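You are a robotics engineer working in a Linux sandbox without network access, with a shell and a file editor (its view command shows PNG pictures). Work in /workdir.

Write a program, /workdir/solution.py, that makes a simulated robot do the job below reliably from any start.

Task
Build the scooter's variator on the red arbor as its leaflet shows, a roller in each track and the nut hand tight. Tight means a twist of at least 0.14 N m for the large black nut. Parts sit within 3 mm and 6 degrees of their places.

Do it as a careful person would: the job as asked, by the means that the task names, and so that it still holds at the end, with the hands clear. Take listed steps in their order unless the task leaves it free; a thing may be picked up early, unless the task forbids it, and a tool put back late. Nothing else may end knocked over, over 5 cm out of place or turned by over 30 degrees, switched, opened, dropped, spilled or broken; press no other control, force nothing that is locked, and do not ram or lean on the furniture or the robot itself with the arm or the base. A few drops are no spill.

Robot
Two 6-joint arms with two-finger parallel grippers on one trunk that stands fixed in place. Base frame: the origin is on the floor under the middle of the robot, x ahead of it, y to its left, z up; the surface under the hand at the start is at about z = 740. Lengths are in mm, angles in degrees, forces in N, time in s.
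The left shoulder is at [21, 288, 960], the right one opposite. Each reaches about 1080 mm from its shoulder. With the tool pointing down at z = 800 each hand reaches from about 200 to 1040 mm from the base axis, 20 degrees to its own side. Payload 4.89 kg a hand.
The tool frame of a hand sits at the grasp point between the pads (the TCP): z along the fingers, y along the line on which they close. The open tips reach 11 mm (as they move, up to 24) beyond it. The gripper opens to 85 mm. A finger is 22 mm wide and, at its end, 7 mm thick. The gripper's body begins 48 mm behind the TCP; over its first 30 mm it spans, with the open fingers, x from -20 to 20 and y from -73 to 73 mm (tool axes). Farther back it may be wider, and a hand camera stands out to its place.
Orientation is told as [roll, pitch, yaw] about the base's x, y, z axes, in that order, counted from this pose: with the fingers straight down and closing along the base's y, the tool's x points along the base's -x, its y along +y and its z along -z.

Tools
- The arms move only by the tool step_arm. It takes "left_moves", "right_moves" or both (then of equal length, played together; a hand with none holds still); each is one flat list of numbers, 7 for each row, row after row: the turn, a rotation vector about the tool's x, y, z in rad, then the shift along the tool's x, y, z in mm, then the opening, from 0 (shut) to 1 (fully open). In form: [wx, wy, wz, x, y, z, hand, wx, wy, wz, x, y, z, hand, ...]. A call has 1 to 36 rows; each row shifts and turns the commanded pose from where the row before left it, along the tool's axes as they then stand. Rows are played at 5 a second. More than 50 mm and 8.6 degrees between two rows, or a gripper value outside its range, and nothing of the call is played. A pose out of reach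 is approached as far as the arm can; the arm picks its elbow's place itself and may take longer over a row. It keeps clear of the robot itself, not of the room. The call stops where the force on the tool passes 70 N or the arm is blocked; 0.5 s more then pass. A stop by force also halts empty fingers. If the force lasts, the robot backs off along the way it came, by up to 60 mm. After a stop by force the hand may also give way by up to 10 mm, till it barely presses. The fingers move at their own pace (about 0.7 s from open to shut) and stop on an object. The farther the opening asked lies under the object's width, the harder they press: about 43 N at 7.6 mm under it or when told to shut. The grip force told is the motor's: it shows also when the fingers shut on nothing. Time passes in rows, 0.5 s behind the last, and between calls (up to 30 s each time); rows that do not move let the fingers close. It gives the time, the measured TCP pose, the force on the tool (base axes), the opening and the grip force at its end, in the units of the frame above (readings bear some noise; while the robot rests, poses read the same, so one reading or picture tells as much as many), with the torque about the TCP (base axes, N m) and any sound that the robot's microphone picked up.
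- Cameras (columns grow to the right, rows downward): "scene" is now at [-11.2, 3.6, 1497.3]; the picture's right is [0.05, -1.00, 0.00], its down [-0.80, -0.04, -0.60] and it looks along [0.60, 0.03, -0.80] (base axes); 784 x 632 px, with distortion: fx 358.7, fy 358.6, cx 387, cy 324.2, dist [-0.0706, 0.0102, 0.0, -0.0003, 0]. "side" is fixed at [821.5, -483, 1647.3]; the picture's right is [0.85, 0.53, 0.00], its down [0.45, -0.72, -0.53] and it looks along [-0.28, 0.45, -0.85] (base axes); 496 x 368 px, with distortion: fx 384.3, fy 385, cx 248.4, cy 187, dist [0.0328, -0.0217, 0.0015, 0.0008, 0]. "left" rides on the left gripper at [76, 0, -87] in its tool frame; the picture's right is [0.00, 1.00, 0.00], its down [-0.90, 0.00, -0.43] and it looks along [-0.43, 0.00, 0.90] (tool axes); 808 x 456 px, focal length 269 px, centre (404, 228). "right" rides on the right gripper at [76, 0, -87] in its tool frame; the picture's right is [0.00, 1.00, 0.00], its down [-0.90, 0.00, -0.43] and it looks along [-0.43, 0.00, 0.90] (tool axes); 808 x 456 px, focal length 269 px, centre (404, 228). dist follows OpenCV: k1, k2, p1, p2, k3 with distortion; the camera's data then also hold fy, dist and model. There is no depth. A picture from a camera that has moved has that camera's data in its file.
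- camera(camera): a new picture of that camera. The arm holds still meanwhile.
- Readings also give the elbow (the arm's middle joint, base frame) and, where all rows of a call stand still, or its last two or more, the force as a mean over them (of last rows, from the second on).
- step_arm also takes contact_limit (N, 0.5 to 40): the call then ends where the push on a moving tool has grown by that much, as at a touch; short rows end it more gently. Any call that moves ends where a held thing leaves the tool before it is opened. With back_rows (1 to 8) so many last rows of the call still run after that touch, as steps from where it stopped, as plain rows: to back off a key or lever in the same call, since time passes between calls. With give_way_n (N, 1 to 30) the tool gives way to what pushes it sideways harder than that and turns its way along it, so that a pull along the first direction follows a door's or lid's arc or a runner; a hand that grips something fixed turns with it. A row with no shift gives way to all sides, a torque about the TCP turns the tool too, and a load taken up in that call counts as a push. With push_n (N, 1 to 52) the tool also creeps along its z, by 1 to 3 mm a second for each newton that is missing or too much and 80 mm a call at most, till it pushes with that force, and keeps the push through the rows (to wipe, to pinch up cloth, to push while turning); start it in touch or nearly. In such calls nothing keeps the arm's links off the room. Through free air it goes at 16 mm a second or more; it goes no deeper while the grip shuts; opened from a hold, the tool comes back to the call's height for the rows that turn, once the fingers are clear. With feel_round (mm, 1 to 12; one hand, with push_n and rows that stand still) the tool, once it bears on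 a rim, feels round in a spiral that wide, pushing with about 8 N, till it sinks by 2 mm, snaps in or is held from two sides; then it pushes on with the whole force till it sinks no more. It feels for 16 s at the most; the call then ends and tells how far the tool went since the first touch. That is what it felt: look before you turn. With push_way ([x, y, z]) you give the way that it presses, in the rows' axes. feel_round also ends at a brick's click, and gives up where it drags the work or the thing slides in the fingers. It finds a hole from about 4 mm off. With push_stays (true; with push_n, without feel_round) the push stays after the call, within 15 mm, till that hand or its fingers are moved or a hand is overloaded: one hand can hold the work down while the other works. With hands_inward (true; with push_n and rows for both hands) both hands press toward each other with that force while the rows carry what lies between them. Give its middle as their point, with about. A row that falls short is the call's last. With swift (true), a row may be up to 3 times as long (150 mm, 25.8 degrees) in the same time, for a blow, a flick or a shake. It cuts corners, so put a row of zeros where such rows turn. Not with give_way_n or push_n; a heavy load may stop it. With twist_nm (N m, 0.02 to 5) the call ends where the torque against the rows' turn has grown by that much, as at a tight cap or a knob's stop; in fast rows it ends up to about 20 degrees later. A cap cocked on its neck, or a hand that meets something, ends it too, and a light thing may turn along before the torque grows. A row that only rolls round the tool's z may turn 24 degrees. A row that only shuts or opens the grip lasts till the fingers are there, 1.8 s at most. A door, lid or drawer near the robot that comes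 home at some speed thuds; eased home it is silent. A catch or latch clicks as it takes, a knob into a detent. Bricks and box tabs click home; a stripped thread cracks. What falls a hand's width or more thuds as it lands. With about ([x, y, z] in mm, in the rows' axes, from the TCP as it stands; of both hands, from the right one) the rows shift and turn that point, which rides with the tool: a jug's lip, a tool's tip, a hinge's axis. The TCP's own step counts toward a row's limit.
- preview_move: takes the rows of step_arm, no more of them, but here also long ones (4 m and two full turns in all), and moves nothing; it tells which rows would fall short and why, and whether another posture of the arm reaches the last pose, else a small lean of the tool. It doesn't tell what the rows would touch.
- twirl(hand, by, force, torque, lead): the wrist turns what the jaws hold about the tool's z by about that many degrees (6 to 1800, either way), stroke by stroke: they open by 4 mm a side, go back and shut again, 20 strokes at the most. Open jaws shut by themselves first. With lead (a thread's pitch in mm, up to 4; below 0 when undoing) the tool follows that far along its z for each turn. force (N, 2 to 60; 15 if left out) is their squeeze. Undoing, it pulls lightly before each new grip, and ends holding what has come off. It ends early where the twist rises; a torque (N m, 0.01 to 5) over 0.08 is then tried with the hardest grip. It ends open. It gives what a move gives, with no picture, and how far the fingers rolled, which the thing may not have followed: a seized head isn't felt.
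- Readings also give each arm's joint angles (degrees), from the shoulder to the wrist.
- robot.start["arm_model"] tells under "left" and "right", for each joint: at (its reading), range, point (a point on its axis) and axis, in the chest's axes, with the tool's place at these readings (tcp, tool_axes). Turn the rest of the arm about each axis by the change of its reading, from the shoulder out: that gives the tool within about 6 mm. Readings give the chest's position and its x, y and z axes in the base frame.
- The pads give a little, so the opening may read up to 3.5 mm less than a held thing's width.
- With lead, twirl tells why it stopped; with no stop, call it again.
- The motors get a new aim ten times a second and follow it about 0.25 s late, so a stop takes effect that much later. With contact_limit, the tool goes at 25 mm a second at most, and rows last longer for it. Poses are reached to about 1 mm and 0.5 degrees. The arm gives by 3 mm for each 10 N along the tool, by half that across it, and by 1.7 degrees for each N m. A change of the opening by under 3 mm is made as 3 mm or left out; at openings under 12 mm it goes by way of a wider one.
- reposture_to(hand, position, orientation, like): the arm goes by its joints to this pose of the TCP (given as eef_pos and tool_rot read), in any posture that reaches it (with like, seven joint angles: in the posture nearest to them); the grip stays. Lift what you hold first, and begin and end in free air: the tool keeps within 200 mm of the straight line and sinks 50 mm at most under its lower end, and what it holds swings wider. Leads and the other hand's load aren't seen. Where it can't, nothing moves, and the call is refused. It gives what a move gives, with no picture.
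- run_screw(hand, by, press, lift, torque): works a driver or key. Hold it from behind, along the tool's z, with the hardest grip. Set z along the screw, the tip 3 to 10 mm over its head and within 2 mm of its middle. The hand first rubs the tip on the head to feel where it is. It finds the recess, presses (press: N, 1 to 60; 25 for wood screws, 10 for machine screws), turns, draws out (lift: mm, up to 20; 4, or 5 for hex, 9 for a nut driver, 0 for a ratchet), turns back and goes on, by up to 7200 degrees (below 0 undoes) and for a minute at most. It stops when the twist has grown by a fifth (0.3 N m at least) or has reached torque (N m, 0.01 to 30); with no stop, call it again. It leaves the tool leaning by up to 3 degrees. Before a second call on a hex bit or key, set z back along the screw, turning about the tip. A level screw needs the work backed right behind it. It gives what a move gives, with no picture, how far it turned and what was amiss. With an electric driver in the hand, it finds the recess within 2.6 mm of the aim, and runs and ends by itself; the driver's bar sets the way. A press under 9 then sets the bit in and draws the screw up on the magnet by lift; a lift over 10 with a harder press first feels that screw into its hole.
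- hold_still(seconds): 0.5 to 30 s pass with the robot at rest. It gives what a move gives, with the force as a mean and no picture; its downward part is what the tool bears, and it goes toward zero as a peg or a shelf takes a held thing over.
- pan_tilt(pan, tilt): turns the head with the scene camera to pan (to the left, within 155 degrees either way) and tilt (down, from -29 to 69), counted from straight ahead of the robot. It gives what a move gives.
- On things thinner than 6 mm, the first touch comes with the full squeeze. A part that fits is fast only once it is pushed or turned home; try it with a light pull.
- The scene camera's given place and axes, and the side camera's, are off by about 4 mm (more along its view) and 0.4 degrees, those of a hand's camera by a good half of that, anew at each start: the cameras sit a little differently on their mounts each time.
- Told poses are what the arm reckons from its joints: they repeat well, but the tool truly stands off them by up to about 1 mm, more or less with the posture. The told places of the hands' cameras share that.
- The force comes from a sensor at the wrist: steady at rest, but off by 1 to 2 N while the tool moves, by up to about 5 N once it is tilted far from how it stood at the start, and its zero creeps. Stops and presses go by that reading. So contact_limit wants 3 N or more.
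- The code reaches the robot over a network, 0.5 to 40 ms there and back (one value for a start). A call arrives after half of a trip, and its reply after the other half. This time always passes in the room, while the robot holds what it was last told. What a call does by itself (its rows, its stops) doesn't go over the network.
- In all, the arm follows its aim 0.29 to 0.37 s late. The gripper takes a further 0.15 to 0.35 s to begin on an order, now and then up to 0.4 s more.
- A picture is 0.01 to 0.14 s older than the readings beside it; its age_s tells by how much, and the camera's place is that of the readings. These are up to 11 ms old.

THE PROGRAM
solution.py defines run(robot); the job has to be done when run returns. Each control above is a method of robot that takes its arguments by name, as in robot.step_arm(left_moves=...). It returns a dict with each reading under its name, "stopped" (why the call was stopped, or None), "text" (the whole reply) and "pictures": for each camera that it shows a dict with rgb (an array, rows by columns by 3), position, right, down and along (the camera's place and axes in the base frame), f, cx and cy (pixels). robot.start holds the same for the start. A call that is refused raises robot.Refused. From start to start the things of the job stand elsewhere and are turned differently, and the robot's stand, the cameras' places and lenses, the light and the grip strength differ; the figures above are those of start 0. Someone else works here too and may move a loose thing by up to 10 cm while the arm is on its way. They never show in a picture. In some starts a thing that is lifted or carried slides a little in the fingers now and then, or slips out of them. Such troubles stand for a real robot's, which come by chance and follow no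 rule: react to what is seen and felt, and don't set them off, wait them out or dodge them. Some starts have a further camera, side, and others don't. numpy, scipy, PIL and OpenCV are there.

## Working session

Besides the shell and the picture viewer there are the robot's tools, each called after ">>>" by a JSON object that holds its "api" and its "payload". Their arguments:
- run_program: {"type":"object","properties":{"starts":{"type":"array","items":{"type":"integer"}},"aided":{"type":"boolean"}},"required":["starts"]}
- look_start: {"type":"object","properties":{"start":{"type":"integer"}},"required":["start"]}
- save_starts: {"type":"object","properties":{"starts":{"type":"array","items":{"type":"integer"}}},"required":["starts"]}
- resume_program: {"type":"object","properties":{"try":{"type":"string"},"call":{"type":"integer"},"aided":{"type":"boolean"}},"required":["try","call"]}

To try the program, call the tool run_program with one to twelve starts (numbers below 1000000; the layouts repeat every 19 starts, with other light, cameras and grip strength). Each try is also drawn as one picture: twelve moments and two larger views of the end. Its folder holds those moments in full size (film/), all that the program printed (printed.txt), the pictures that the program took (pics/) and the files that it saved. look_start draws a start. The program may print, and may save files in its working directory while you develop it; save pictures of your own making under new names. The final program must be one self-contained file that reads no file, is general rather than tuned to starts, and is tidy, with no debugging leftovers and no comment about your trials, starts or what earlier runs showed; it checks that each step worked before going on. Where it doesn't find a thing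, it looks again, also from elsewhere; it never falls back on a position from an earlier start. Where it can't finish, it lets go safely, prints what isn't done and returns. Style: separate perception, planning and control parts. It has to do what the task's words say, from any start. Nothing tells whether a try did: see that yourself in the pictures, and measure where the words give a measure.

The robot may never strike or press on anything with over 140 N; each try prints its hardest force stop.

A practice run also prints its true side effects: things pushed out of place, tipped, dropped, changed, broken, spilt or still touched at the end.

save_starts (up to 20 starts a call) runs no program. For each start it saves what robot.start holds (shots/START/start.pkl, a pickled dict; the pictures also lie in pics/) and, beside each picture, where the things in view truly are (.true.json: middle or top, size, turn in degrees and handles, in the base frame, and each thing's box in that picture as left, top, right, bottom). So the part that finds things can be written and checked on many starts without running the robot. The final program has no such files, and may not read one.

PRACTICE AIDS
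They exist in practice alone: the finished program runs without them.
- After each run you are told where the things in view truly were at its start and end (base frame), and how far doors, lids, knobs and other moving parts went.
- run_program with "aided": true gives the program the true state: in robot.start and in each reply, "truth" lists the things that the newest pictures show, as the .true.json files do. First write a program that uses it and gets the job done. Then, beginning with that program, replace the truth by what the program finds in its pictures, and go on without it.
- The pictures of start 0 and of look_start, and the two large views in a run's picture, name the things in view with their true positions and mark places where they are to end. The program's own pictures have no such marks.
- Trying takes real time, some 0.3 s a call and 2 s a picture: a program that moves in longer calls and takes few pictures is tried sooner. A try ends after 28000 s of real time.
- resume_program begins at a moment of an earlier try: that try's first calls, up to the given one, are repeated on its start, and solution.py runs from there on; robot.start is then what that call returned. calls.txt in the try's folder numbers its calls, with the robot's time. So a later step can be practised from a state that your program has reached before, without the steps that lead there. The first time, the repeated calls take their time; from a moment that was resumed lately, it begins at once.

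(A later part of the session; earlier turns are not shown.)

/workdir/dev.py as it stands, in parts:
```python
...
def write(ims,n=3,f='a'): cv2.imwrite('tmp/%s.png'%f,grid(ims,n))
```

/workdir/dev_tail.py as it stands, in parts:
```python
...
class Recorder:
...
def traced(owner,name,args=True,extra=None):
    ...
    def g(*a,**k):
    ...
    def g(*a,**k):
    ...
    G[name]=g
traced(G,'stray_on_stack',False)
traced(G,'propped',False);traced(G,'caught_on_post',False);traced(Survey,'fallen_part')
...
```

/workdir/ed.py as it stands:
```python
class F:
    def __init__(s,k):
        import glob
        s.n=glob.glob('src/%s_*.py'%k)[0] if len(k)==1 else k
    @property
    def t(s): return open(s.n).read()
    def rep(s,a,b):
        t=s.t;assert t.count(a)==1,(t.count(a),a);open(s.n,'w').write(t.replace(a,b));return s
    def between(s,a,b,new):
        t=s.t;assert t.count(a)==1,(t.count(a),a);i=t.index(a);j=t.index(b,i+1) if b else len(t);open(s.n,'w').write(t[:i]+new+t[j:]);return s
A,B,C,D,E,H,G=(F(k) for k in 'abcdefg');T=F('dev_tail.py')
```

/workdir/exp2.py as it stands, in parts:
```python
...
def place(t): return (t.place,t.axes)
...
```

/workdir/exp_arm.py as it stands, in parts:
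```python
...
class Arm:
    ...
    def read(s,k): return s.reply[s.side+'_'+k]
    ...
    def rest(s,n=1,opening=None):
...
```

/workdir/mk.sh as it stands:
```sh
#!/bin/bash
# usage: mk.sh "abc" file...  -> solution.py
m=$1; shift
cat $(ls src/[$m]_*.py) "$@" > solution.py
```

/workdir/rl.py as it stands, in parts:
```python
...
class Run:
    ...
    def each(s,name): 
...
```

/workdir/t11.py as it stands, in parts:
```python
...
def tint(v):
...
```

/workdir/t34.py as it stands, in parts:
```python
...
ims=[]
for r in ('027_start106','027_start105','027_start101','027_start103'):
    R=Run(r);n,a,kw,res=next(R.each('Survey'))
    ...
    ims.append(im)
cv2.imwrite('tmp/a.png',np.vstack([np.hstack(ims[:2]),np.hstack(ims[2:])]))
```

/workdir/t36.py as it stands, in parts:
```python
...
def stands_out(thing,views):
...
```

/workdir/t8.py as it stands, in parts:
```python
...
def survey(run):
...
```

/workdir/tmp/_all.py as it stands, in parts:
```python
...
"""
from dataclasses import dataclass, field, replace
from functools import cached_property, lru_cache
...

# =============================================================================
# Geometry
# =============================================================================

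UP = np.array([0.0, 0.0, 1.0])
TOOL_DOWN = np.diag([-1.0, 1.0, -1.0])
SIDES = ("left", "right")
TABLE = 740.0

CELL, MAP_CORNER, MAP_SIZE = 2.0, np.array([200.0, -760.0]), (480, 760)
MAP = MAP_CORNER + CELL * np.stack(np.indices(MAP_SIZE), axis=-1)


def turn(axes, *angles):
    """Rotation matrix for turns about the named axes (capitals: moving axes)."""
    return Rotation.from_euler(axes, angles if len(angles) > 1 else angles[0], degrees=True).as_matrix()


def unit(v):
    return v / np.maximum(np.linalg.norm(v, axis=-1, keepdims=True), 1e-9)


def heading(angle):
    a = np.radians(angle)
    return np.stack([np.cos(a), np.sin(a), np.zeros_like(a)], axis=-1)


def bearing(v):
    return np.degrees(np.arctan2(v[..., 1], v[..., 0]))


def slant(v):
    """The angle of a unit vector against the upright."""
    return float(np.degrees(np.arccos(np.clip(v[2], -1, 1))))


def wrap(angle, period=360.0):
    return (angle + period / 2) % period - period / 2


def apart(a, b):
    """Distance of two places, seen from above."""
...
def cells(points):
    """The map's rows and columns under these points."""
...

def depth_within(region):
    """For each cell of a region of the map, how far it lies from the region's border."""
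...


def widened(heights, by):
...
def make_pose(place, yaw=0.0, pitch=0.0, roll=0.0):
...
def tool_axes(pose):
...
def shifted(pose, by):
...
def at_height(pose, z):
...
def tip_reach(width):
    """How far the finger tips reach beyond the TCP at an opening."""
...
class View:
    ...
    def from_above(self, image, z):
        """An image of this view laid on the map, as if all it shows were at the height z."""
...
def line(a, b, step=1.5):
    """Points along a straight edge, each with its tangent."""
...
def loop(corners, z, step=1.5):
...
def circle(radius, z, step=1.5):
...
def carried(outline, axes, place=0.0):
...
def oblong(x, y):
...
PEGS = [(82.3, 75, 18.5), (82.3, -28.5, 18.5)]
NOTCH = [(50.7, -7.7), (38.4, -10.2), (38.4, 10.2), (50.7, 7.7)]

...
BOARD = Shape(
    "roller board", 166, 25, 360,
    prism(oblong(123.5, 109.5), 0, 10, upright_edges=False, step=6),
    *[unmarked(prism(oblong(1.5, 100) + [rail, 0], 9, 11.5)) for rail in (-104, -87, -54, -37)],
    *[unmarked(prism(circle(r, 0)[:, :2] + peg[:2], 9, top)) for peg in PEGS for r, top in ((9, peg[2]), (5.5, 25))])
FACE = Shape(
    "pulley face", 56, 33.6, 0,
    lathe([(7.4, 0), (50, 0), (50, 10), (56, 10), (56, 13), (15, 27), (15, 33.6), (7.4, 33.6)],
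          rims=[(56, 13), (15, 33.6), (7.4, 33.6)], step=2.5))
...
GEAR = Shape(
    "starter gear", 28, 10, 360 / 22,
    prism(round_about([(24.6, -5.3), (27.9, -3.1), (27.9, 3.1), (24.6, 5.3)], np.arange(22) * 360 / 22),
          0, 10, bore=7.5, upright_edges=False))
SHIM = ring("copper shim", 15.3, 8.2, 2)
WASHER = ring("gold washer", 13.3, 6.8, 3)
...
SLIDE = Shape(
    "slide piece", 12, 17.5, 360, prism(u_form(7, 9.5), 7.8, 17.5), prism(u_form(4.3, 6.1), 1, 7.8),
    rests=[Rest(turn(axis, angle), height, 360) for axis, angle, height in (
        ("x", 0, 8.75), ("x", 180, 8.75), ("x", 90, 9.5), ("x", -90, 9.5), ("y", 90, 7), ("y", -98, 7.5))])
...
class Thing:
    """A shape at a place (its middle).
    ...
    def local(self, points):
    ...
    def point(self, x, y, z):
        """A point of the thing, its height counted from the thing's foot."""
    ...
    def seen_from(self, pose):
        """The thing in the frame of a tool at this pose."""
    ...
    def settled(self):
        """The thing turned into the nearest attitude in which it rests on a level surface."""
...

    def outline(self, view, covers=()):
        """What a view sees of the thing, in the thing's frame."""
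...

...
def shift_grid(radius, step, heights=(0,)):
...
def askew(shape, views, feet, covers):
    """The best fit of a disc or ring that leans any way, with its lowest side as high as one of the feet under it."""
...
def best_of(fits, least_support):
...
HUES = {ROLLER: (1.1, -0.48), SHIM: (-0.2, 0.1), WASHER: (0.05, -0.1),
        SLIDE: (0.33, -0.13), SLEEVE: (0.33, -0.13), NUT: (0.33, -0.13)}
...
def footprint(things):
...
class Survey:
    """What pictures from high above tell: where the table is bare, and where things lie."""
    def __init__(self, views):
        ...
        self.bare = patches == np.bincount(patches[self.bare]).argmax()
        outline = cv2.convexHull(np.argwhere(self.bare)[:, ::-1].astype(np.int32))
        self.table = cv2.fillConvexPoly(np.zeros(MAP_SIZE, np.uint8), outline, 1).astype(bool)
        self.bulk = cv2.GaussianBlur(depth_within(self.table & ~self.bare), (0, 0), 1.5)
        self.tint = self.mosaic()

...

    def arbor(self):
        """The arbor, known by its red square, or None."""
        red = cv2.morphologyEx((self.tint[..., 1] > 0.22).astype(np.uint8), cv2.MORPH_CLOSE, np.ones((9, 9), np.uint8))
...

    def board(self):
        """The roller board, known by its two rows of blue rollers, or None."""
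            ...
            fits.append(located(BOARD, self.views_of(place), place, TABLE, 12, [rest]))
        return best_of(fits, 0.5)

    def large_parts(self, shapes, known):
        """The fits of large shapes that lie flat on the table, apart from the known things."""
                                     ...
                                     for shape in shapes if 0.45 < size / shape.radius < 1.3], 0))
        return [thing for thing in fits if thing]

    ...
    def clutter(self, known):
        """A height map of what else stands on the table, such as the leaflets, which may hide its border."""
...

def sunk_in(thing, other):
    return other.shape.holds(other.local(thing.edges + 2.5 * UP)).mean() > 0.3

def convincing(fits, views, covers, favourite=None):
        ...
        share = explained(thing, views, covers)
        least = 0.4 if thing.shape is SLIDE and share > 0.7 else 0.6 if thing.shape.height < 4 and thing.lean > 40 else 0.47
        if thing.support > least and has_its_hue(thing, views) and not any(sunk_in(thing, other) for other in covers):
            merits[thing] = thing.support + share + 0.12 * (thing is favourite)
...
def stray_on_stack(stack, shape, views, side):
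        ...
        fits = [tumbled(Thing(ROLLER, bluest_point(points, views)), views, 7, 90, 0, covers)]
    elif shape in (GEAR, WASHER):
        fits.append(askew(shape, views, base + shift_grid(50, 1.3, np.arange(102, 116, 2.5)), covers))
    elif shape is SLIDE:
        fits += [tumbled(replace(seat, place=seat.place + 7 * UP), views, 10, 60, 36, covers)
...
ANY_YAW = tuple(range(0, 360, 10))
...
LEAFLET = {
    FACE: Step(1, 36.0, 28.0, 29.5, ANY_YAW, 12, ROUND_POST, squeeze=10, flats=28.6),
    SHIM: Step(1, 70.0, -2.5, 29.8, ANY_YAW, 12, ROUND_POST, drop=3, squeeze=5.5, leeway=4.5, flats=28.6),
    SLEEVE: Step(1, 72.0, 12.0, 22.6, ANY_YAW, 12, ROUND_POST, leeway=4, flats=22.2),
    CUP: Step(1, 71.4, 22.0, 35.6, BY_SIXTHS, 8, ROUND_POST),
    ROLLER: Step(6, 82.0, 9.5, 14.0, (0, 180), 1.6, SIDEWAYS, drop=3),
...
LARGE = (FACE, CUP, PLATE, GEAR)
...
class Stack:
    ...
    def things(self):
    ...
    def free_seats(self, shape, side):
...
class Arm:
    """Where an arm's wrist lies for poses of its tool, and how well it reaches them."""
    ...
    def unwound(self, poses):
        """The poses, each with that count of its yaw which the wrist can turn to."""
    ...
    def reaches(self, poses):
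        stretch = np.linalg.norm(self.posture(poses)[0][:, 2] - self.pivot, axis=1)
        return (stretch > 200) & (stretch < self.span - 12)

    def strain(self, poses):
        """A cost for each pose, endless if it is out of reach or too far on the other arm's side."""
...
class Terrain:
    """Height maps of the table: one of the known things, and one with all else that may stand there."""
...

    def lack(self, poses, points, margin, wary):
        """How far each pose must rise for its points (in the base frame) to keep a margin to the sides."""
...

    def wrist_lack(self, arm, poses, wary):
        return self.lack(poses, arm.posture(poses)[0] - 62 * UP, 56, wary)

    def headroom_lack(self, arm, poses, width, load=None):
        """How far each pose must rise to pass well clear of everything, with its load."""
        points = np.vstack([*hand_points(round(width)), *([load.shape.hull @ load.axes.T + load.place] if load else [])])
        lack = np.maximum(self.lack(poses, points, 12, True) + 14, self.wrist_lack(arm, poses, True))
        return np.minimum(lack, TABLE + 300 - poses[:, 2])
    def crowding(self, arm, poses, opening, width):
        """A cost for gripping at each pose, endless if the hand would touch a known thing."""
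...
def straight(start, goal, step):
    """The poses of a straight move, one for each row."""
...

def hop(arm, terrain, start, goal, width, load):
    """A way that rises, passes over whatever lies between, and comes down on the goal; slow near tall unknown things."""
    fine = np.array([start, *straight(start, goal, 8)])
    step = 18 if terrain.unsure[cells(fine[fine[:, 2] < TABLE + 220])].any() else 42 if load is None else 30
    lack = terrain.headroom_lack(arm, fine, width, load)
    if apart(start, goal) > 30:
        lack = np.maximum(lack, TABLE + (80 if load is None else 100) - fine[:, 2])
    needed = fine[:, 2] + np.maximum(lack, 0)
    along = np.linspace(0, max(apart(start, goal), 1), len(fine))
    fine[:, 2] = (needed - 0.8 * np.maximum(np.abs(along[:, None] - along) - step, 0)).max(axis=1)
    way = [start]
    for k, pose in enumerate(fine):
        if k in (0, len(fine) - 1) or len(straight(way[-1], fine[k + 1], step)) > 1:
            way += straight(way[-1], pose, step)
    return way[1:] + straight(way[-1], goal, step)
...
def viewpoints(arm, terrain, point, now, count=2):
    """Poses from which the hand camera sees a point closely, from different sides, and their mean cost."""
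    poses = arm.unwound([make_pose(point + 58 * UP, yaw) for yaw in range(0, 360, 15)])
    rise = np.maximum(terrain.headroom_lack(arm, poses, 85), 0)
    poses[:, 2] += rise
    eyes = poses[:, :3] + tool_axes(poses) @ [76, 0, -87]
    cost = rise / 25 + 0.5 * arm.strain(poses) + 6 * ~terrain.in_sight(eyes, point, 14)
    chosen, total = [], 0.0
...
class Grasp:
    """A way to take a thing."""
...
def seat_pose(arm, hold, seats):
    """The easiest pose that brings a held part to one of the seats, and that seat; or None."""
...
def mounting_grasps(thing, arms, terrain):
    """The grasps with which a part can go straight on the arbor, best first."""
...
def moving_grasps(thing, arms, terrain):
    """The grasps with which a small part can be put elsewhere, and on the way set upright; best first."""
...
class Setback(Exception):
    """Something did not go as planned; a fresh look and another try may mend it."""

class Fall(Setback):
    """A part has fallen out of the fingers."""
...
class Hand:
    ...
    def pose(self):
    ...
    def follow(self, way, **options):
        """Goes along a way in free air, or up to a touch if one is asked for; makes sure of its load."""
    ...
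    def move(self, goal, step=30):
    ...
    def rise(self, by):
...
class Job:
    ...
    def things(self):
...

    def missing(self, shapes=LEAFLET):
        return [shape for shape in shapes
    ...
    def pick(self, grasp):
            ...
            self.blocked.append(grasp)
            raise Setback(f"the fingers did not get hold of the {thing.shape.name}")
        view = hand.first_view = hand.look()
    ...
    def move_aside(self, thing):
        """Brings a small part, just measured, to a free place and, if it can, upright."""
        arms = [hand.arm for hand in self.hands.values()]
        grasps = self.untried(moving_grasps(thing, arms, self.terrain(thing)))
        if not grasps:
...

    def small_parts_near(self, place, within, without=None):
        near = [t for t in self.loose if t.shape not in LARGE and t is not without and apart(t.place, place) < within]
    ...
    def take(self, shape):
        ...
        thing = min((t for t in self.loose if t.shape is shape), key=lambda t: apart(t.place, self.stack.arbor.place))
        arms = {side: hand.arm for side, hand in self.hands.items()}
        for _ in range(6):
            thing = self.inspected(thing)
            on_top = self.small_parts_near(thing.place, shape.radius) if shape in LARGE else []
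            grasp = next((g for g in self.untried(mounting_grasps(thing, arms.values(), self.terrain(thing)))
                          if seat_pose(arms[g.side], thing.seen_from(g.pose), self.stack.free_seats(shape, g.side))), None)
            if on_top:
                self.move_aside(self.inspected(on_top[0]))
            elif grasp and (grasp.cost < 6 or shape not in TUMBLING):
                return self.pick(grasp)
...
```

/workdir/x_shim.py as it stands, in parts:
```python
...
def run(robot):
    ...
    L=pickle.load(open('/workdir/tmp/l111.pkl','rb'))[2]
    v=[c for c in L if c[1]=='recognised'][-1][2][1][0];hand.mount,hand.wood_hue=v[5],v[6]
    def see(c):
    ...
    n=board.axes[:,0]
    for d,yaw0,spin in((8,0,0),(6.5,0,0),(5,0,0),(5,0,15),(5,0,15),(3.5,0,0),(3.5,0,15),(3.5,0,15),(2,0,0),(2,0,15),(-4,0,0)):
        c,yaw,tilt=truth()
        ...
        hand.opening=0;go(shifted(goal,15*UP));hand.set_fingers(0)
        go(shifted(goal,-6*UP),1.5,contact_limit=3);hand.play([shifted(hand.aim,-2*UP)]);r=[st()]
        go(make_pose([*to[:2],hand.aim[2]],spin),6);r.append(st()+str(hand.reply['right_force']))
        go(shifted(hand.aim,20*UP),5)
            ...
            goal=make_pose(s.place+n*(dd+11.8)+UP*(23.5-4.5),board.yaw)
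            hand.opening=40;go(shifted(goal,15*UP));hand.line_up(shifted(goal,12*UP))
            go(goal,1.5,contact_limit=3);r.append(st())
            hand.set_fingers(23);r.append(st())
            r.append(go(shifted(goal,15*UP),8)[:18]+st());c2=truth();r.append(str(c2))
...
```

```bash
cd /workdir && cat runs/030*/res.txt | sed 's/array//g' | cut -c1-420
```

```text
[ 650.20601757 -263.08167573  752.16117891] 0.6097389555088691 0.5933023735810113
8 z776.0 F3.9 w0.0 g14.3 | z776.1 F3.5 w0.0 g14.2[0.6, 3.1, 3.5] | d 8.0 miss [-0.   0.9  0.7] (([ 765., -201.,  751.]), -32.0, 180) | z772.5 F0.5 w40.3 g0.0 | z773.8 F3.6 w22.4 g0.2 | z784.5 F-0.1 w22.7 g0.1 | (([ 762., -200.,  751.]), -33.0, 180)
6.5 z776.0 F4.5 w0.0 g14.2 | z776.0 F4.8 w0.0 g13.7[-1.3, 2.2, 4.8] | d 6.9 miss [-0.5  0.3  0.8] (([ 767., -201.,  751.]), -33.0, 180) | z772.3 F0.3 w40.3 g0.0 | z773.8 F2.9 w23.5 g0.5 | z784.5 F-1.0 w23.2 g0.1 | (([ 765., -202.,  751.]), -33.0, 180)
5 z776.0 F3.8 w0.0 g13.9 | z775.9 F4.1 w0.0 g14.2[-0.1, 1.4, 4.1] | d 6.1 miss [-1.1  0.2  0.9] (([ 767., -202.,  751.]), -33.0, 180) | z772.4 F0.4 w40.3 g0.1 | z774.0 F3.4 w22.4 g0.2 | z784.4 F-1.0 w22.7 g0.0 | (([ 761., -201.,  751.]), -35.0, 180)
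5 z775.7 F3.8 w0.0 g14.1 | z776.0 F2.7 w0.0 g13.8[-1.4, 2.2, 2.7] | d 6.5 miss [-1.5  0.8  1. ] (([ 767., -201.,  751.]), -22.0, 180) | z772.4 F-0.1 w40.0 g0.1 | z773.9 F2.1 w23.2 g0.9 | z783.8 F-1.2 w22.7 g0.1 | (([ 765., -201.,  751.]), -24.0, 180)
5 z776.0 F3.4 w0.0 g14.7 | z775.9 F3.5 w0.0 g14.0[-0.6, 0.6, 3.5] | d 5.8 miss [-0.8  0.1  0.7] (([ 768., -202.,  751.]), -11.0, 180) | z772.3 F0.3 w40.3 g0.2 | z773.7 F4.3 w23.5 g0.1 | z784.5 F-1.0 w24.1 g0.0 | (([ 762., -203.,  751.]), -8.0, 180)
3.5 z775.8 F3.3 w0.0 g13.8 | z775.9 F3.2 w0.0 g13.6[-1.4, 1.2, 3.2] | d 4.8 miss [-1.3 -0.   0.7] (([ 769., -202.,  751.]), -8.0, 180) | z772.4 F-0.6 w40.0 g0.0 | z773.7 F2.9 w22.7 g0.2 | z783.9 F-1.9 w22.7 g0.0 | (([ 757., -209.,  751.]), 45.0, 180)
3.5 z775.8 F3.5 w0.0 g13.8 | z776.0 F4.2 w0.0 g14.1[-1.3, 0.0, 4.2] | d 4.8 miss [-1.3 -1.   0.9] (([ 769., -203.,  751.]), 59.0, 180) | z772.6 F0.3 w40.0 g0.1 | z773.8 F2.8 w22.7 g0.0 | z784.7 F-1.9 w22.7 g0.1 | (([ 762., -203.,  751.]), 51.0, 180)
3.5 z776.0 F3.4 w0.0 g14.3 | z775.9 F3.6 w0.0 g14.2[-1.0, 1.0, 3.6] | d 5.0 miss [-1.5 -0.7  0.7] (([ 769., -203.,  751.]), 65.0, 180) | z772.4 F-0.2 w40.0 g0.3 | z773.8 F2.5 w23.5 g0.8 | z784.1 F-1.0 w22.7 g0.0 | (([ 765., -204.,  751.]), 54.0, 180)
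2 z775.9 F3.7 w0.0 g14.4 | z775.7 F3.8 w0.0 g13.8[-0.8, 0.9, 3.8] | d 2.5 miss [-0.5 -0.2  0.8] (([ 771., -202.,  751.]), 54.0, 180) | z772.4 F0.1 w40.3 g0.2 | z775.8 F-0.1 w22.7 g0.1 | z784.3 F-1.0 w22.7 g0.0 | (([ 770., -202.,  751.]), 51.0, 180)
2 z775.8 F3.5 w0.0 g14.3 | z775.8 F3.1 w0.0 g14.2[1.0, 1.5, 3.1] | d 2.1 miss [-0.1 -0.   0.6] (([ 771., -202.,  751.]), 63.0, 180) | z772.4 F0.5 w40.0 g0.3 | z776.1 F0.4 w22.7 g0.1 | z784.2 F-0.5 w22.7 g0.0 | (([ 771., -201.,  751.]), 63.0, 180)
-4 z775.8 F4.1 w0.0 g13.9 | z775.9 F5.5 w0.0 g14.6[-1.6, 2.0, 5.5] | d -13.6 miss [ 9.6 -0.   1.6] (([ 794., -202.,  741.]), 67.0, 180)
```

```bash
cd /workdir && python3 - <<'EOF'
t=open('x_shim.py').read()
t=t.replace("((8,0,0),(6.5,0,0),(5,0,0),(5,0,15),(5,0,15),(3.5,0,0),(3.5,0,15),(3.5,0,15),(2,0,0),(2,0,15),(-4,0,0))","((5,0,15),(5,0,15),(3.5,0,15),(3.5,0,15),(3.5,0,15),(2,0,15),(2,0,15),(2,0,15),(1,0,15),(0.01,0,15),(-1,0,0),(-2,0,0))")
t=t.replace('''            hand.opening=40;go(shifted(goal,15*UP));hand.line_up(shifted(goal,12*UP))
            go(goal,1.5,contact_limit=3);r.append(st())
''','''            for more in range(6):
                hand.opening=40;go(shifted(goal,11*UP));hand.line_up(shifted(goal,8*UP))
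                go(goal,1.5,contact_limit=3)
                if hand.pose[2]<goal[2]+1.3: break
                goal=shifted(goal,n*0.6)
            r.append('clear %.1f '%(board.local(hand.pose[:3])[0]-123.5)+st())
''').replace("if d>0:","if s.support>.55:").replace("r=[st()]","r=[]").replace(";r.append(st()+str(hand.reply['right_force']))","")
open('x_shim.py','w').write(t)
EOF
./mk.sh a-g x_shim.py
```

```text
(no output)
```

>>> {"api": "resume_program", "payload": {"try": "028_start111", "call": 280, "aided": true}}

```text
start 111: the program ran to its end; ended at 1144 s after 447 calls; force stops 0; side effects: none; picture: runs/031_start111/film.png
truly, at the start (base frame, mm): vaned pulley face middle [498.0, 125.0, 757.0], turned -108.0 degrees; ribbed roller cup middle [528.0, 353.0, 760.0], turned 42.0 degrees; notched ramp plate middle [669.0, 135.0, 746.0], turned 10.0 degrees; starter gear middle [731.0, 337.0, 745.0], turned -178.0 degrees; wide copper shim middle [733.0, -187.0, 760.0], turned -89.0 degrees; steel drive sleeve middle [746.0, -102.0, 755.0], turned 78.0 degrees; gold washer middle [734.0, -290.0, 760.0], turned -89.0 degrees; blue roller weight middle [555.0, -194.0, 759.0], turned 1.0 degrees; blue roller weight middle [556.0, -264.0, 759.0], turned 1.0 degrees; blue roller weight middle [557.0, -334.0, 759.0], turned 1.0 degrees; blue roller weight middle [605.0, -194.0, 759.0], turned 1.0 degrees; blue roller weight middle [606.0, -264.0, 759.0], turned 1.0 degrees; blue roller weight middle [607.0, -334.0, 759.0], turned 1.0 degrees; cream slide piece middle [433.0, -23.0, 749.0], turned 71.0 degrees; cream slide piece middle [759.0, 50.0, 749.0], turned 86.0 degrees; cream slide piece middle [733.0, -3.0, 749.0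], turned 6.0 degrees
truly, at the end (base frame, mm): vaned pulley face middle [604.0, -29.0, 793.0], turned -97.0 degrees; ribbed roller cup middle [528.0, 353.0, 760.0], turned 42.0 degrees; notched ramp plate middle [669.0, 135.0, 746.0], turned 10.0 degrees; starter gear middle [731.0, 337.0, 745.0], turned -178.0 degrees; wide copper shim middle [763.0, -201.0, 751.0], turned 24.0 degrees; steel drive sleeve middle [746.0, -102.0, 755.0], turned 78.0 degrees; gold washer middle [734.0, -290.0, 760.0], turned -89.0 degrees; blue roller weight middle [555.0, -194.0, 759.0], turned 1.0 degrees; blue roller weight middle [556.0, -264.0, 759.0], turned 1.0 degrees; blue roller weight middle [557.0, -334.0, 759.0], turned 1.0 degrees; blue roller weight middle [605.0, -194.0, 759.0], turned 1.0 degrees; blue roller weight middle [606.0, -264.0, 759.0], turned 1.0 degrees; blue roller weight middle [607.0, -334.0, 759.0], turned 1.0 degrees; cream slide piece middle [433.0, -23.0, 749.0], turned 71.0 degrees; cream slide piece middle [759.0, 50.0, 749.0], turned 86.0 degrees; cream slide piece middle [733.0, -3.0, 749.0], turned 6.0 degrees
```

```bash
cd /workdir && cat runs/031*/res.txt | sed 's/array//g' | cut -c1-420
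```

```text
[ 652.53180014 -262.98836144  751.92655142] 0.6534228645367807 0.792199721418622
5 d 6.0 miss [-1.   2.6  1. ] (([ 770., -199.,  751.]), -18.0, 180) | clear 11.9 z769.8 F0.3 w39.5 g0.0 | z769.8 F0.4 w22.7 g0.0 | z784.3 F-0.2 w22.7 g0.0 | (([ 766., -198.,  751.]), -6.0, 180)
5 d 5.6 miss [-0.6  0.7  1. ] (([ 770., -201.,  751.]), 8.0, 180) | clear 11.8 z769.6 F0.4 w40.3 g0.1 | z769.6 F0.3 w23.2 g0.1 | z784.8 F-0.8 w23.2 g0.0 | (([ 766., -201.,  751.]), -4.0, 180)
3.5 d 4.3 miss [-0.8  0.1  0.8] (([ 772., -201.,  751.]), 10.0, 180) | clear 11.9 z769.6 F0.1 w40.0 g0.2 | z769.7 F0.2 w23.5 g0.1 | z784.5 F-0.6 w23.5 g0.0 | (([ 764., -202.,  751.]), -5.0, 180)
3.5 d 4.8 miss [-1.3  0.5  1.1] (([ 771., -201.,  751.]), 9.0, 180) | clear 12.5 z769.9 F-0.5 w40.0 g0.1 | z769.9 F-0.7 w22.7 g0.0 | z784.4 F-1.1 w22.7 g0.0 | (([ 763., -201.,  751.]), -18.0, 180)
3.5 d 5.1 miss [-1.6  0.4  1.1] (([ 771., -201.,  751.]), -5.0, 180) | clear 11.8 z770.1 F-1.2 w40.0 g0.0 | z770.2 F-0.9 w22.7 g0.2 | z784.4 F-1.4 w23.2 g0.0 | (([ 762., -202.,  751.]), 24.0, 180)
2 d 3.9 miss [-1.9 -0.1  1.1] (([ 772., -202.,  751.]), 37.0, 180) | clear 11.8 z769.4 F-0.9 w40.0 g0.1 | z769.4 F-0.8 w22.7 g0.1 | z784.9 F-1.3 w22.7 g0.2 | (([ 763., -201.,  751.]), 46.0, 180)
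2 d 3.1 miss [-1.1  0.8  1.1] (([ 773., -201.,  751.]), 59.0, 180) | clear 12.1 z769.5 F-0.5 w40.3 g0.2 | z769.5 F-0.6 w24.1 g0.6 | z784.6 F-1.1 w23.2 g0.0 | (([ 768., -201.,  751.]), 45.0, 180)
2 d 2.3 miss [-0.3  0.2  1.1] (([ 774., -201.,  751.]), 59.0, 180) | clear 12.4 z770.1 F-0.2 w39.5 g0.0 | z770.2 F2.8 w28.8 g18.7 | z784.6 F-1.7 w28.8 g18.3 | (([ 773., -202.,  765.]), 59.0, 180) | UP z784.3 F-1.0 w28.8 g18.4(([ 773., -202.,  765.]), 59.0, 180)
1 d 3.4 miss [-2.4  0.8  0.9] (([ 773., -201.,  751.]), 5.0, 180) | clear 11.8 z770.1 F0.4 w40.0 g0.1 | z770.1 F0.0 w23.2 g0.4 | z784.5 F-1.1 w23.2 g0.1 | (([ 766., -200.,  751.]), -4.0, 180)
0.01 d 1.8 miss [-1.8  0.3  1.2] (([ 774., -201.,  751.]), 9.0, 180) | clear 12.6 z770.0 F0.0 w40.0 g0.1 | z770.1 F-0.3 w23.5 g1.1 | z784.3 F-0.5 w23.2 g0.1 | (([ 768., -202.,  751.]), -1.0, 180)
-1 d 0.4 miss [-1.4  0.2  0.9] (([ 775., -201.,  751.]), -1.0, 180) | clear 12.2 z769.4 F-0.1 w40.0 g0.1 | z769.3 F0.0 w22.7 g0.0 | z784.4 F-0.6 w22.7 g0.1 | (([ 762., -202.,  751.]), 25.0, 180)
-2 d 1.1 miss [-3.1  0.2  1.3] (([ 775., -201.,  751.]), 25.0, 180) | clear 12.8 z769.6 F-0.1 w40.0 g0.0 | z769.6 F0.0 w28.3 g18.1 | z784.8 F-0.7 w28.3 g17.9 | (([ 775., -202.,  766.]), 24.0, 180) | UP z784.6 F-0.1 w28.3 g19.4(([ 775., -202.,  766.]), 24.0, 180)
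```

```bash
cd /workdir
cat > tmp/e.py <<'EOF'
from ed import *
# reach, viewpoints
E.rep('(stretch > 200)','(stretch > 160)')
E.rep('''    poses = arm.unwound([make_pose(point + 58 * UP, yaw) for yaw in range(0, 360, 15)])
''','''    poses = arm.unwound([make_pose(point + 58 * turn("ZY", yaw, pitch) @ UP, yaw, pitch)
                         for pitch in (0, 25) for yaw in range(0, 360, 15)])
''')
E.rep('''    cost = rise / 25 + 0.5 * arm.strain(poses) +''','''    cost = rise / 25 + poses[:, 4] / 5 + 0.5 * arm.strain(poses) +''')
# low carry
E.between('    def lack(self, poses','    def wrist_lack','''    def lack(self, poses, points, margin, wary, floor=TABLE):
        """How far each pose must rise for its points (in the tool or the base frame) to keep a margin to the sides."""
        if (margin, wary) not in self.maps:
            self.maps[margin, wary] = widened(self.all if wary else self.known, margin)
        if points.ndim == 2:
            points = poses[:, None, :3] + points @ np.swapaxes(tool_axes(poses), 1, 2)
        return (np.maximum(self.maps[margin, wary][cells(points)], floor) - points[..., 2]).max(axis=1)

''')
E.rep('def headroom_lack(self, arm, poses, width, load=None):','def headroom_lack(self, arm, poses, width, load=None, floor=TABLE):')
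E.rep('self.lack(poses, points, 12, True) + 14','self.lack(poses, points, 12, True, floor) + 14')
E.between('def hop(','    way = [start]\n','''def hop(arm, terrain, start, goal, width, load):
    """A way that passes over whatever lies between or may have been put there, slow near tall unknown things.

    A load is carried no higher than that takes.
    """
    fine = np.array([start, *straight(start, goal, 8)])
    if load:
        fine[1:-1, 2] = min(start[2], goal[2])
    step = 18 if terrain.unsure[cells(fine[fine[:, 2] < TABLE + 220])].any() else 30 if load else 42
    floor = TABLE + (apart(start, goal) > 30) * (31 if load else 45)
    needed = fine[:, 2] + np.maximum(terrain.headroom_lack(arm, fine, width, load, floor), 0)
    along = np.linspace(0, max(apart(start, goal), 1), len(fine))
    fine[:, 2] = (needed - (1.5 if load else 0.8) * np.maximum(np.abs(along[:, None] - along) - step, 0)).max(axis=1)
''')
# stands out
D.rep('''def sunk_in(thing, other):''','''def stands_out(thing, views):
    """Whether a thing's shape in the pictures is clearly bluer than what is round it."""
    inside, outside = [np.zeros(1)], [np.zeros(1)]
    for view in views:
        shadow, hues = view.shadow([thing.edges]), cv2.GaussianBlur(view.hues, (0, 0), 1)
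        core, border = ndimage.minimum_filter(shadow, 5), ndimage.maximum_filter(shadow, 13) & ~shadow
        inside.append(hues[core & ~view.hidden])
        outside.append(hues[border & ~view.hidden])
    return np.percentile(np.concatenate(inside), 25) > np.percentile(np.concatenate(outside), 75) + 0.12


def sunk_in(thing, other):''')
D.rep('''        least = 0.4 if thing.shape is SLIDE and share > 0.7 else 0.6 if thing.shape.height < 4 and thing.lean > 40 else 0.47
''','''        if thing.shape is SLIDE and share > 0.7 or thing is favourite and stands_out(thing, views):
            least = 0.38
        else:
            least = 0.6 if thing.shape.height < 4 and thing.lean > 40 else 0.47
''')
# table edges, level board
D.rep('''        outline = cv2.convexHull(np.argwhere(self.bare)[:, ::-1].astype(np.int32))
        self.table = cv2.fillConvexPoly(np.zeros(MAP_SIZE, np.uint8), outline, 1).astype(bool)
''','''        self.border = cv2.convexHull(MAP[self.bare].astype(np.float32))[:, 0]
        self.table = enclosed(self.border)
''')
A.rep('''def depth_within(region):''','''def enclosed(corners):
    """The region of the map within a convex figure."""
    spots = np.column_stack(cells(corners)[::-1]).astype(np.int32)
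    return cv2.fillConvexPoly(np.zeros(MAP_SIZE, np.uint8), spots, 1).astype(bool)


def depth_within(region):''')
D.rep('''    def arbor(self):
''','''    def table_edges(self):
        """Points along the table's edges, anticlockwise and with their tangents, as far as the pictures show them."""
        seen = np.any([view.from_above(~view.hidden, TABLE) > 0.99 for view in self.views], axis=0)
        edges = loop(cv2.approxPolyDP(self.border, 10, True)[:, 0], TABLE, 10)
        return edges[depth_within(np.pad(seen[1:-1, 1:-1], 1))[cells(edges)] > 30]

    def arbor(self):
''')
D.rep('''        return best_of(fits, 0.5)

    def large_parts''','''        return best_of([replace(t.settled(), place=np.array([*t.place[:2], TABLE + rest.height])) for t in fits], 0.5)

    def large_parts''')
D.rep('TABLE + rest.height])) for t in fits]','TABLE + BOARD.height / 2]))\n                        for t in fits]')
# sliding
open(E.n,'a').write('''

# =============================================================================
# Planning: sliding a ring that is too thin to be pinched off a bare top
# =============================================================================

def sliding_way(thing, arms, terrain, top, edges):
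    """The corners of a way to near one of the edges of a top, with the point and outward direction of that edge."""
    here, outward = cells(thing.place), np.cross(edges[:, 3:], UP)
    room, depth = depth_within(terrain.all < edges[0, 2] + 1), depth_within(top)
    close = np.linalg.norm(MAP - thing.place[:2], axis=-1) < 40
    free = (room > np.where(close, min(room[here] - 2, 21), 21)) & (depth > np.where(close, min(depth[here] - 2, 9), 9))
    reached, steps = np.zeros(MAP_SIZE, np.uint8), np.zeros(MAP_SIZE, np.int16)
    reached[here] = 1
    for _ in range(600):
        steps += 1 - reached
        reached = widened(reached, CELL) & free
    ends = edges[:, :3] - 32 * outward
    poses = [make_pose(point + 12 * way + 30 * UP, bearing(way)) for point, way in zip(edges[:, :3], outward)]
    costs = np.min([arm.strain(p) + terrain.crowding(arm, p, 40, 28)
                    for arm in arms for p in (np.array(poses), np.array(poses) + [0, 0, 0, 180, 0, 0])], axis=0)
    costs[(steps[cells(ends)] == 600) | (depth[cells(ends)] < 28) | (room[cells(edges)] < 28)] = np.inf
    best = np.argmin(costs + steps[cells(ends)] / 50)
    if not np.isfinite(costs[best]):
        return None
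    corners = [ends[best]]
    while steps[cells(corners[0])] > 3 and len(corners) < 12:
        rays = corners[0] + heading(np.arange(360.0))[:, None] * np.arange(2, 240, 1.5)[:, None]
        in_sight = rays[np.logical_and.accumulate(free[cells(rays)], axis=1)]
        corners.insert(0, in_sight[steps[cells(in_sight)].argmin()])
    return corners[1:], edges[best, :3], outward[best]


def easiest_stroke(arms, terrain, start, goal, yaws, opening):
    """The arm, and the first pose, with which a hand keeps clearest on a straight way at one of the yaws; or None."""
    options = []
    for arm, yaw in product(arms, yaws):
        poses = arm.unwound(np.array([start, *straight(start, goal, 10)]) + [0, 0, 0, yaw, 0, 0])
        options.append(((arm.strain(poses) + terrain.crowding(arm, poses, opening, opening)).max(), arm.side, poses[0]))
    cost, side, pose = min(options, key=lambda o: o[0])
    return (side, pose) if np.isfinite(cost) else None
''')
G.rep('''    def missing(self, shapes=LEAFLET):''','''    @property
    def arms(self):
        return [hand.arm for hand in self.hands.values()]

    def missing(self, shapes=LEAFLET):''')
G.rep('''        arms = [hand.arm for hand in self.hands.values()]
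        grasps = self.untried(moving_grasps(thing, arms, self.terrain(thing)))''','''        grasps = self.untried(moving_grasps(thing, self.arms, self.terrain(thing)))''')
G.rep('''        arms = {side: hand.arm for side, hand in self.hands.items()}
''','')
G.rep('''            grasp = next((g for g in self.untried(mounting_grasps(thing, arms.values(), self.terrain(thing)))
                          if seat_pose(arms[g.side], thing.seen_from(g.pose), self.stack.free_seats(shape, g.side))), None)
            if on_top:
                self.move_aside(self.inspected(on_top[0]))
''','''            grasps = self.untried(mounting_grasps(thing, self.arms, self.terrain(thing)))
            grasp = next((g for g in grasps if seat_pose(self.hands[g.side].arm, thing.seen_from(g.pose),
                                                         self.stack.free_seats(shape, g.side))), None)
            if on_top:
                self.move_aside(self.inspected(on_top[0]))
            elif shape is SHIM and thing.lean < 8 and thing.foot < TABLE + 14:
                return self.take_over_edge(thing)
''')
G.rep('''    def small_parts_near(self''','''    def stroke(self, thing, start, goal, yaws, opening):
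        """Brings a hand over the first pose of a straight way close to a thing; gives that pose."""
        found = easiest_stroke(self.arms, self.terrain(thing), start, goal, yaws, opening)
        if found is None:
            raise Setback(f"there is no room for the hand at the {thing.shape.name}")
        self.use(found[0])
        self.travel(shifted(found[1], 15 * UP), opening=opening)
        self.hand.set_fingers(opening)
        return found[1]

    def slide(self, thing, to, spin=0.0):
        """Slides and turns a flat thing under the shut finger tips, and measures it anew."""
        z = to[2] + thing.shape.height + tip_reach(0)
        start = self.stroke(thing, make_pose([*thing.place[:2], z]), make_pose([*to[:2], z], spin), ANY_YAW, 0)
        hand, by = self.hand, np.array([*(to - thing.place)[:2], 0, spin, 0, 0])
        hand.feel_down(start[2] - 5, step=1.5, limit=3)
        pressed = shifted(hand.aim, -2 * UP)
        hand.follow([pressed, *straight(pressed, pressed + by, 7)], contact_limit=20)
        hand.rise(25)
        self.loose.remove(thing)
        self.loose.append(replace(thing, place=thing.place + by[:3]))
        return self.inspected(self.loose[-1])

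    def feel_for_edge(self, thing, edge, outward):
        """The pose at which the open fingers only just go down past an edge."""
        over = make_pose(edge + 12 * outward + (tip_reach(40) + 3) * UP, bearing(outward))
        over = self.stroke(thing, over, over, (0, 180), 40)
        hand, on_top, past = self.hand, -16.0, 16.0
        while past - on_top > 0.6:
            middle = (on_top + past) / 2
            hand.line_up(shifted(over, middle * outward + 2 * UP))
            on_top, past = (middle, past) if hand.feel_down(over[2] - 8, step=1.5, limit=3) > 2.5 else (on_top, middle)
            hand.move(at_height(hand.aim, over[2] + 2))
        if max(past, -on_top) == 16:
            self.search()
            raise Setback("an edge is not where it seemed to be")
        return hand.side, shifted(over, (past + 0.6) * outward - 6 * UP)

    def take_over_edge(self, thing):
        """Slides a thin ring half way over an edge of what it lies on, and picks it up by its overhanging sides."""
        on_board = thing.foot > TABLE + 5
        edges = carried(BOARD_EDGES, self.board.axes, self.board.point(0, 0, 0)) if on_board else self.survey.table_edges()
        found = sliding_way(thing, self.arms, self.terrain(thing), enclosed(edges) if on_board else self.survey.table, edges)
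        if found is None:
            raise Setback(f"there is no way to slide the {thing.shape.name} to an edge")
        corners, edge, outward = found
        for corner in corners:
            thing = self.slide(thing, corner)
        side, pose = self.feel_for_edge(thing, edge, outward)
        for _ in range(8):
            thing = self.slide(thing, at_height(pose, edge[2])[:3] - 14 * outward, spin=25)
            with suppress(Miss):
                return self.pick(Grasp(thing, side, pose, LEAFLET[thing.shape].flats, 40, 0))
        raise Setback(f"the {thing.shape.name} could not be taken at the edge")

    def small_parts_near(self''')
G.rep('raise Setback(f"the fingers did not get hold','raise Miss(f"the fingers did not get hold')
H.rep('''class Fall(Setback):''','''class Miss(Setback):
    """The fingers have not got hold of a part."""


class Fall(Setback):''')
A.rep('from dataclasses import','from contextlib import suppress\nfrom dataclasses import')
C.rep('''NOTCH = [''','''BOARD_EDGES = loop(oblong(123.5, 109.5), 10, step=6)
NOTCH = [''')
T.rep("traced(G,'stray_on_stack',False)","traced(G,'stray_on_stack',False);traced(G,'sliding_way',False);traced(Job,'feel_for_edge',False);traced(Job,'slide','before')")
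D.rep('''    elif shape in (GEAR, WASHER):
        fits.append(askew(shape, views, base + shift_grid(50, 1.3, np.arange(102, 116, 2.5)), covers))
''','''    elif shape in (SHIM, GEAR, WASHER):
        heights = np.arange(45, 72, 2.5) if shape is SHIM else np.arange(102, 116, 2.5)
        fits.append(askew(shape, views, base + shift_grid(50, 1.3, heights), covers))
''')
EOF
PYTHONPATH=. python3 tmp/e.py && cat > t38.py <<'EOF'
from rl import *
import time
ims=[]
for r in ('027_start106','027_start105','027_start101','028_start111'):
    R=Run(r);n,a,kw,res=next(R.each('Survey'))
    S=Survey(a[0]);ar=S.arbor();bo=S.board();known=[ar,bo]
    fits=S.large_parts(LARGE,known)
    known+=[best_of([t for t in fits if t.shape is s],0.28) for s in LARGE]
    for n,a,kw,res in R.each('recognised'):
        if n>165: break
        if res and res.shape in HUES and all(apart(res.place,t.place)>10 for t in known): known.append(res)
    cl=S.clutter(known);known[2]=Thing(FACE,ar.point(0,0,36+16.8))
    ter=Terrain([t for t in known if t.shape is not SHIM],cl);arms=[Arm(R.start,s) for s in SIDES]
    im=np.clip(S.tint[...,2:]*80+128,0,255).repeat(3,2).astype(np.uint8)
    im[cl>0,2]=255;im[footprint(known),1]=200
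    px=lambda p:tuple(int(v) for v in cells(p)[::-1])
    te=S.table_edges()
    for e in te: cv2.line(im,px(e),px(e[:3]+10*np.cross(e[3:],UP)),(255,0,0))
    for p in(bo.point(82,135,1),bo.point(20,126,1),bo.point(100,95,11),bo.point(40,60,11),bo.point(160,0,1)):
        t=Thing(SHIM,p);ob=p[2]>745;e=carried(BOARD_EDGES,bo.axes,bo.point(0,0,0)) if ob else te
        t0=time.time();f=sliding_way(t,arms,ter,enclosed(e) if ob else S.table,e)
        if not f: print(r,p,'NONE');continue
        c=[p,*f[0],f[1]]
        st=[easiest_stroke(arms,ter,make_pose([*u[:2],v[2]+25.6]),make_pose([*v[:2],v[2]+25.6]),ANY_YAW,0) for u,v in zip(c,c[1:])]
        print(r,p.round(),[s and (s[0][0],round(s[1][3])) for s in st],round(time.time()-t0,1))
        for u,v in zip(c,c[1:]): cv2.line(im,px(u),px(v),(0,255,255));cv2.circle(im,px(u),3,(0,0,0))
    ims.append(im)
cv2.imwrite('tmp/a.png',np.vstack([np.hstack(ims[:2]),np.hstack(ims[2:])]))
EOF
python3 t38.py
```

```text
027_start106 [ 745. -114.  741.] [('r', 10), ('r', 10), ('r', 0)] 1.2
027_start106 [ 686. -135.  741.] [('r', 10), ('r', 10), ('r', 0)] 1.1
027_start106 [ 770. -149.  751.] [('r', -70), ('r', 10), ('r', 10)] 0.6
027_start106 [ 719. -196.  751.] [('r', 10), ('r', 10), ('r', 10)] 0.6
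027_start106 [ 848. -230.  741.] [('r', 10), ('r', 10), ('r', 10), ('r', 10), ('r', 0)] 1.7
027_start105 [750. -71. 741.] [('r', 20), ('l', -10), ('l', 10), ('l', 20)] 1.4
027_start105 [689. -83. 741.] [('r', 20), ('r', 180), ('l', -160), ('l', 10), ('l', 20)] 1.5
027_start105 [ 771. -109.  751.] [('r', -70), ('r', 10), ('r', 10)] 0.7
027_start105 [ 713. -148.  751.] [('r', 10), ('r', 10)] 0.5
027_start105 [ 836. -201.  741.] [None, ('r', 0), ('l', 0), ('l', 10), ('l', 20)] 1.7
027_start101 [703. -85. 741.] [('r', 20), ('r', 20), ('r', 80), ('l', -30), ('l', -10), ('l', 10), ('l', 20)] 1.7
027_start101 [641. -90. 741.] [('r', 10), ('r', 0), ('r', 20), ('r', 80), ('l', -30), ('l', -10), ('l', 10), ('l', 20)] 1.9
027_start101 [ 719. -126.  751.] [('r', -60), ('r', 10), ('r', 10)] 0.7
027_start101 [ 657. -157.  751.] [('r', 10), ('r', 10)] 0.4
027_start101 [ 773.78893197 -223.96346803  741.        ] NONE
028_start111 [ 730. -128.  741.] [('r', 10), ('r', 10), ('l', -10), ('l', 0), ('l', 20)] 1.6
028_start111 [ 668. -138.  741.] [('r', 10), ('r', 160), ('l', -20), ('l', -20), ('l', 0), ('l', 20)] 1.7
028_start111 [ 748. -168.  751.] [('r', -80), ('r', 10), ('r', 10)] 0.6
028_start111 [ 689. -204.  751.] [('r', 10), ('r', 10)] 0.4
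028_start111 [ 810. -263.  741.] [('r', 10), ('r', 0), ('l', 0), ('l', 0), ('l', 10)] 1.6
```

View /workdir/tmp/a.png

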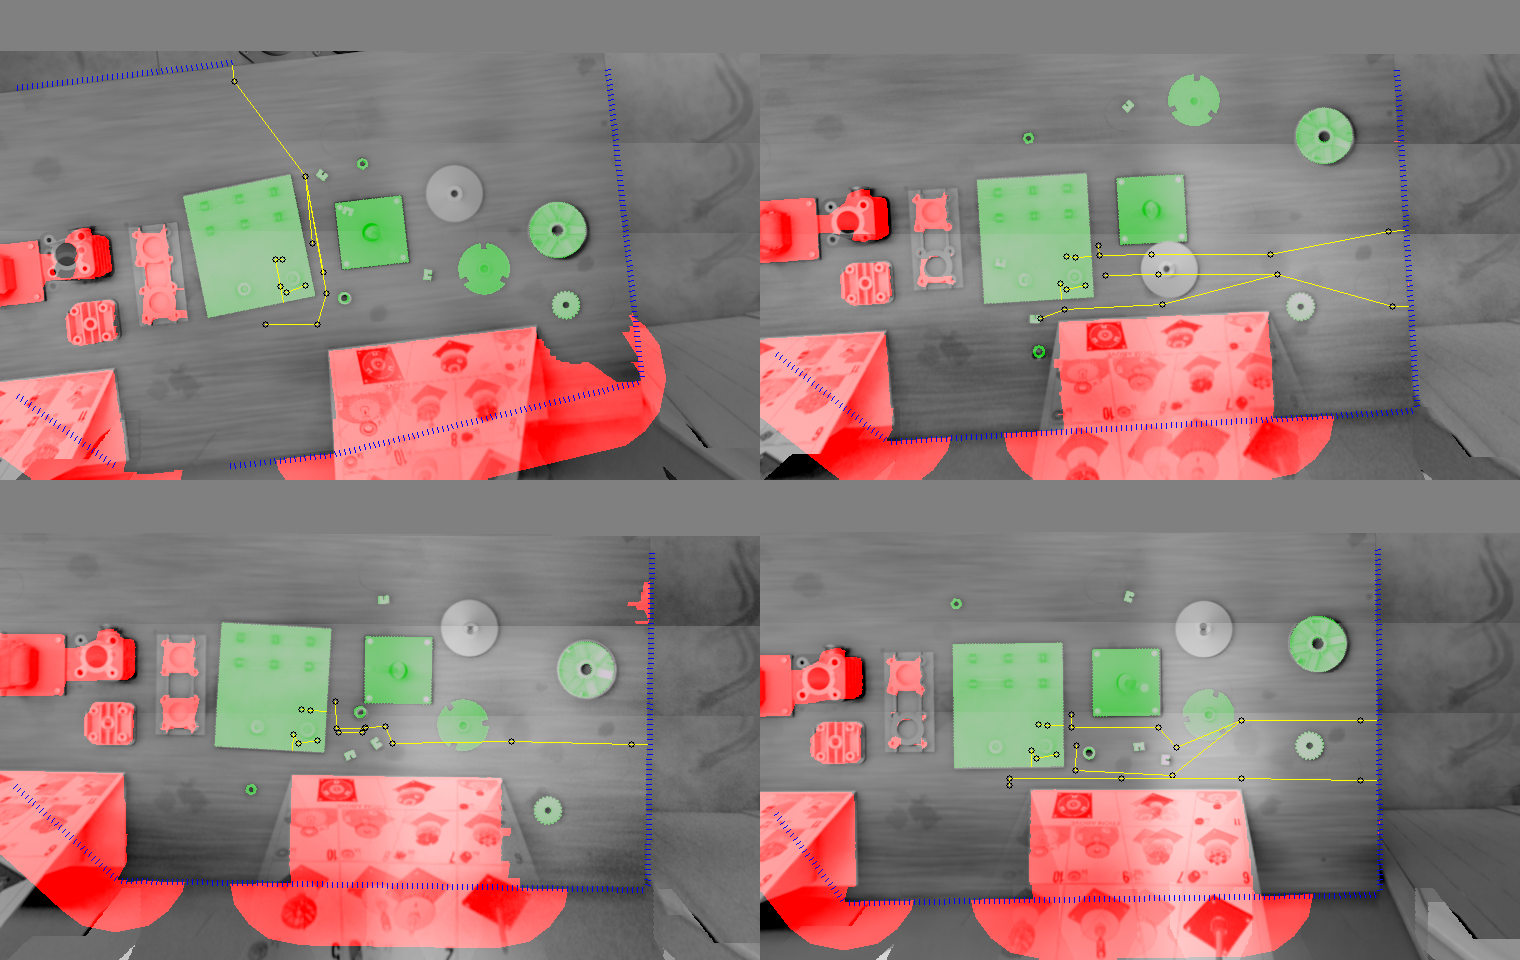

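```bash
cd /workdir && cat > tmp/e.py <<'EOF'
from ed import *
C.rep('''    def outline(self, view, covers=()):''','''    def on_table(self):
        """The thing as it lies flat on the table."""
        return replace(self.settled(), place=np.array([*self.place[:2], TABLE + self.shape.height / 2]))

    def outline(self, view, covers=()):''')
D.between('        return best_of([replace(t.settled()','    def large_parts','''        return best_of([thing.on_table() for thing in fits], 0.5)

''')
D.rep('return [thing for thing in fits if thing]','return [thing.on_table() for thing in fits if thing]')
E.rep('min(room[here] - 2, 21), 21)','min(room[here] - 2, 19), 19)')
EOF
PYTHONPATH=. python3 tmp/e.py && cat > x_short.py <<'EOF'

KINDS={s:0 for s in KINDS};KINDS[SHIM]=1
def build(self):
    self.park();self.hand=self.hands['left'];self.find_fixtures()
    for shape in (FACE,SHIM): self.do_step(shape)
Job.build=build
Job.undone=lambda self:[] if self.stack.parts[SHIM] else ['SHIM']
EOF
./mk.sh a-g dev_tail.py x_drop.py x_short.py && python3 -c "import solution"
```

```text
(no output)
```

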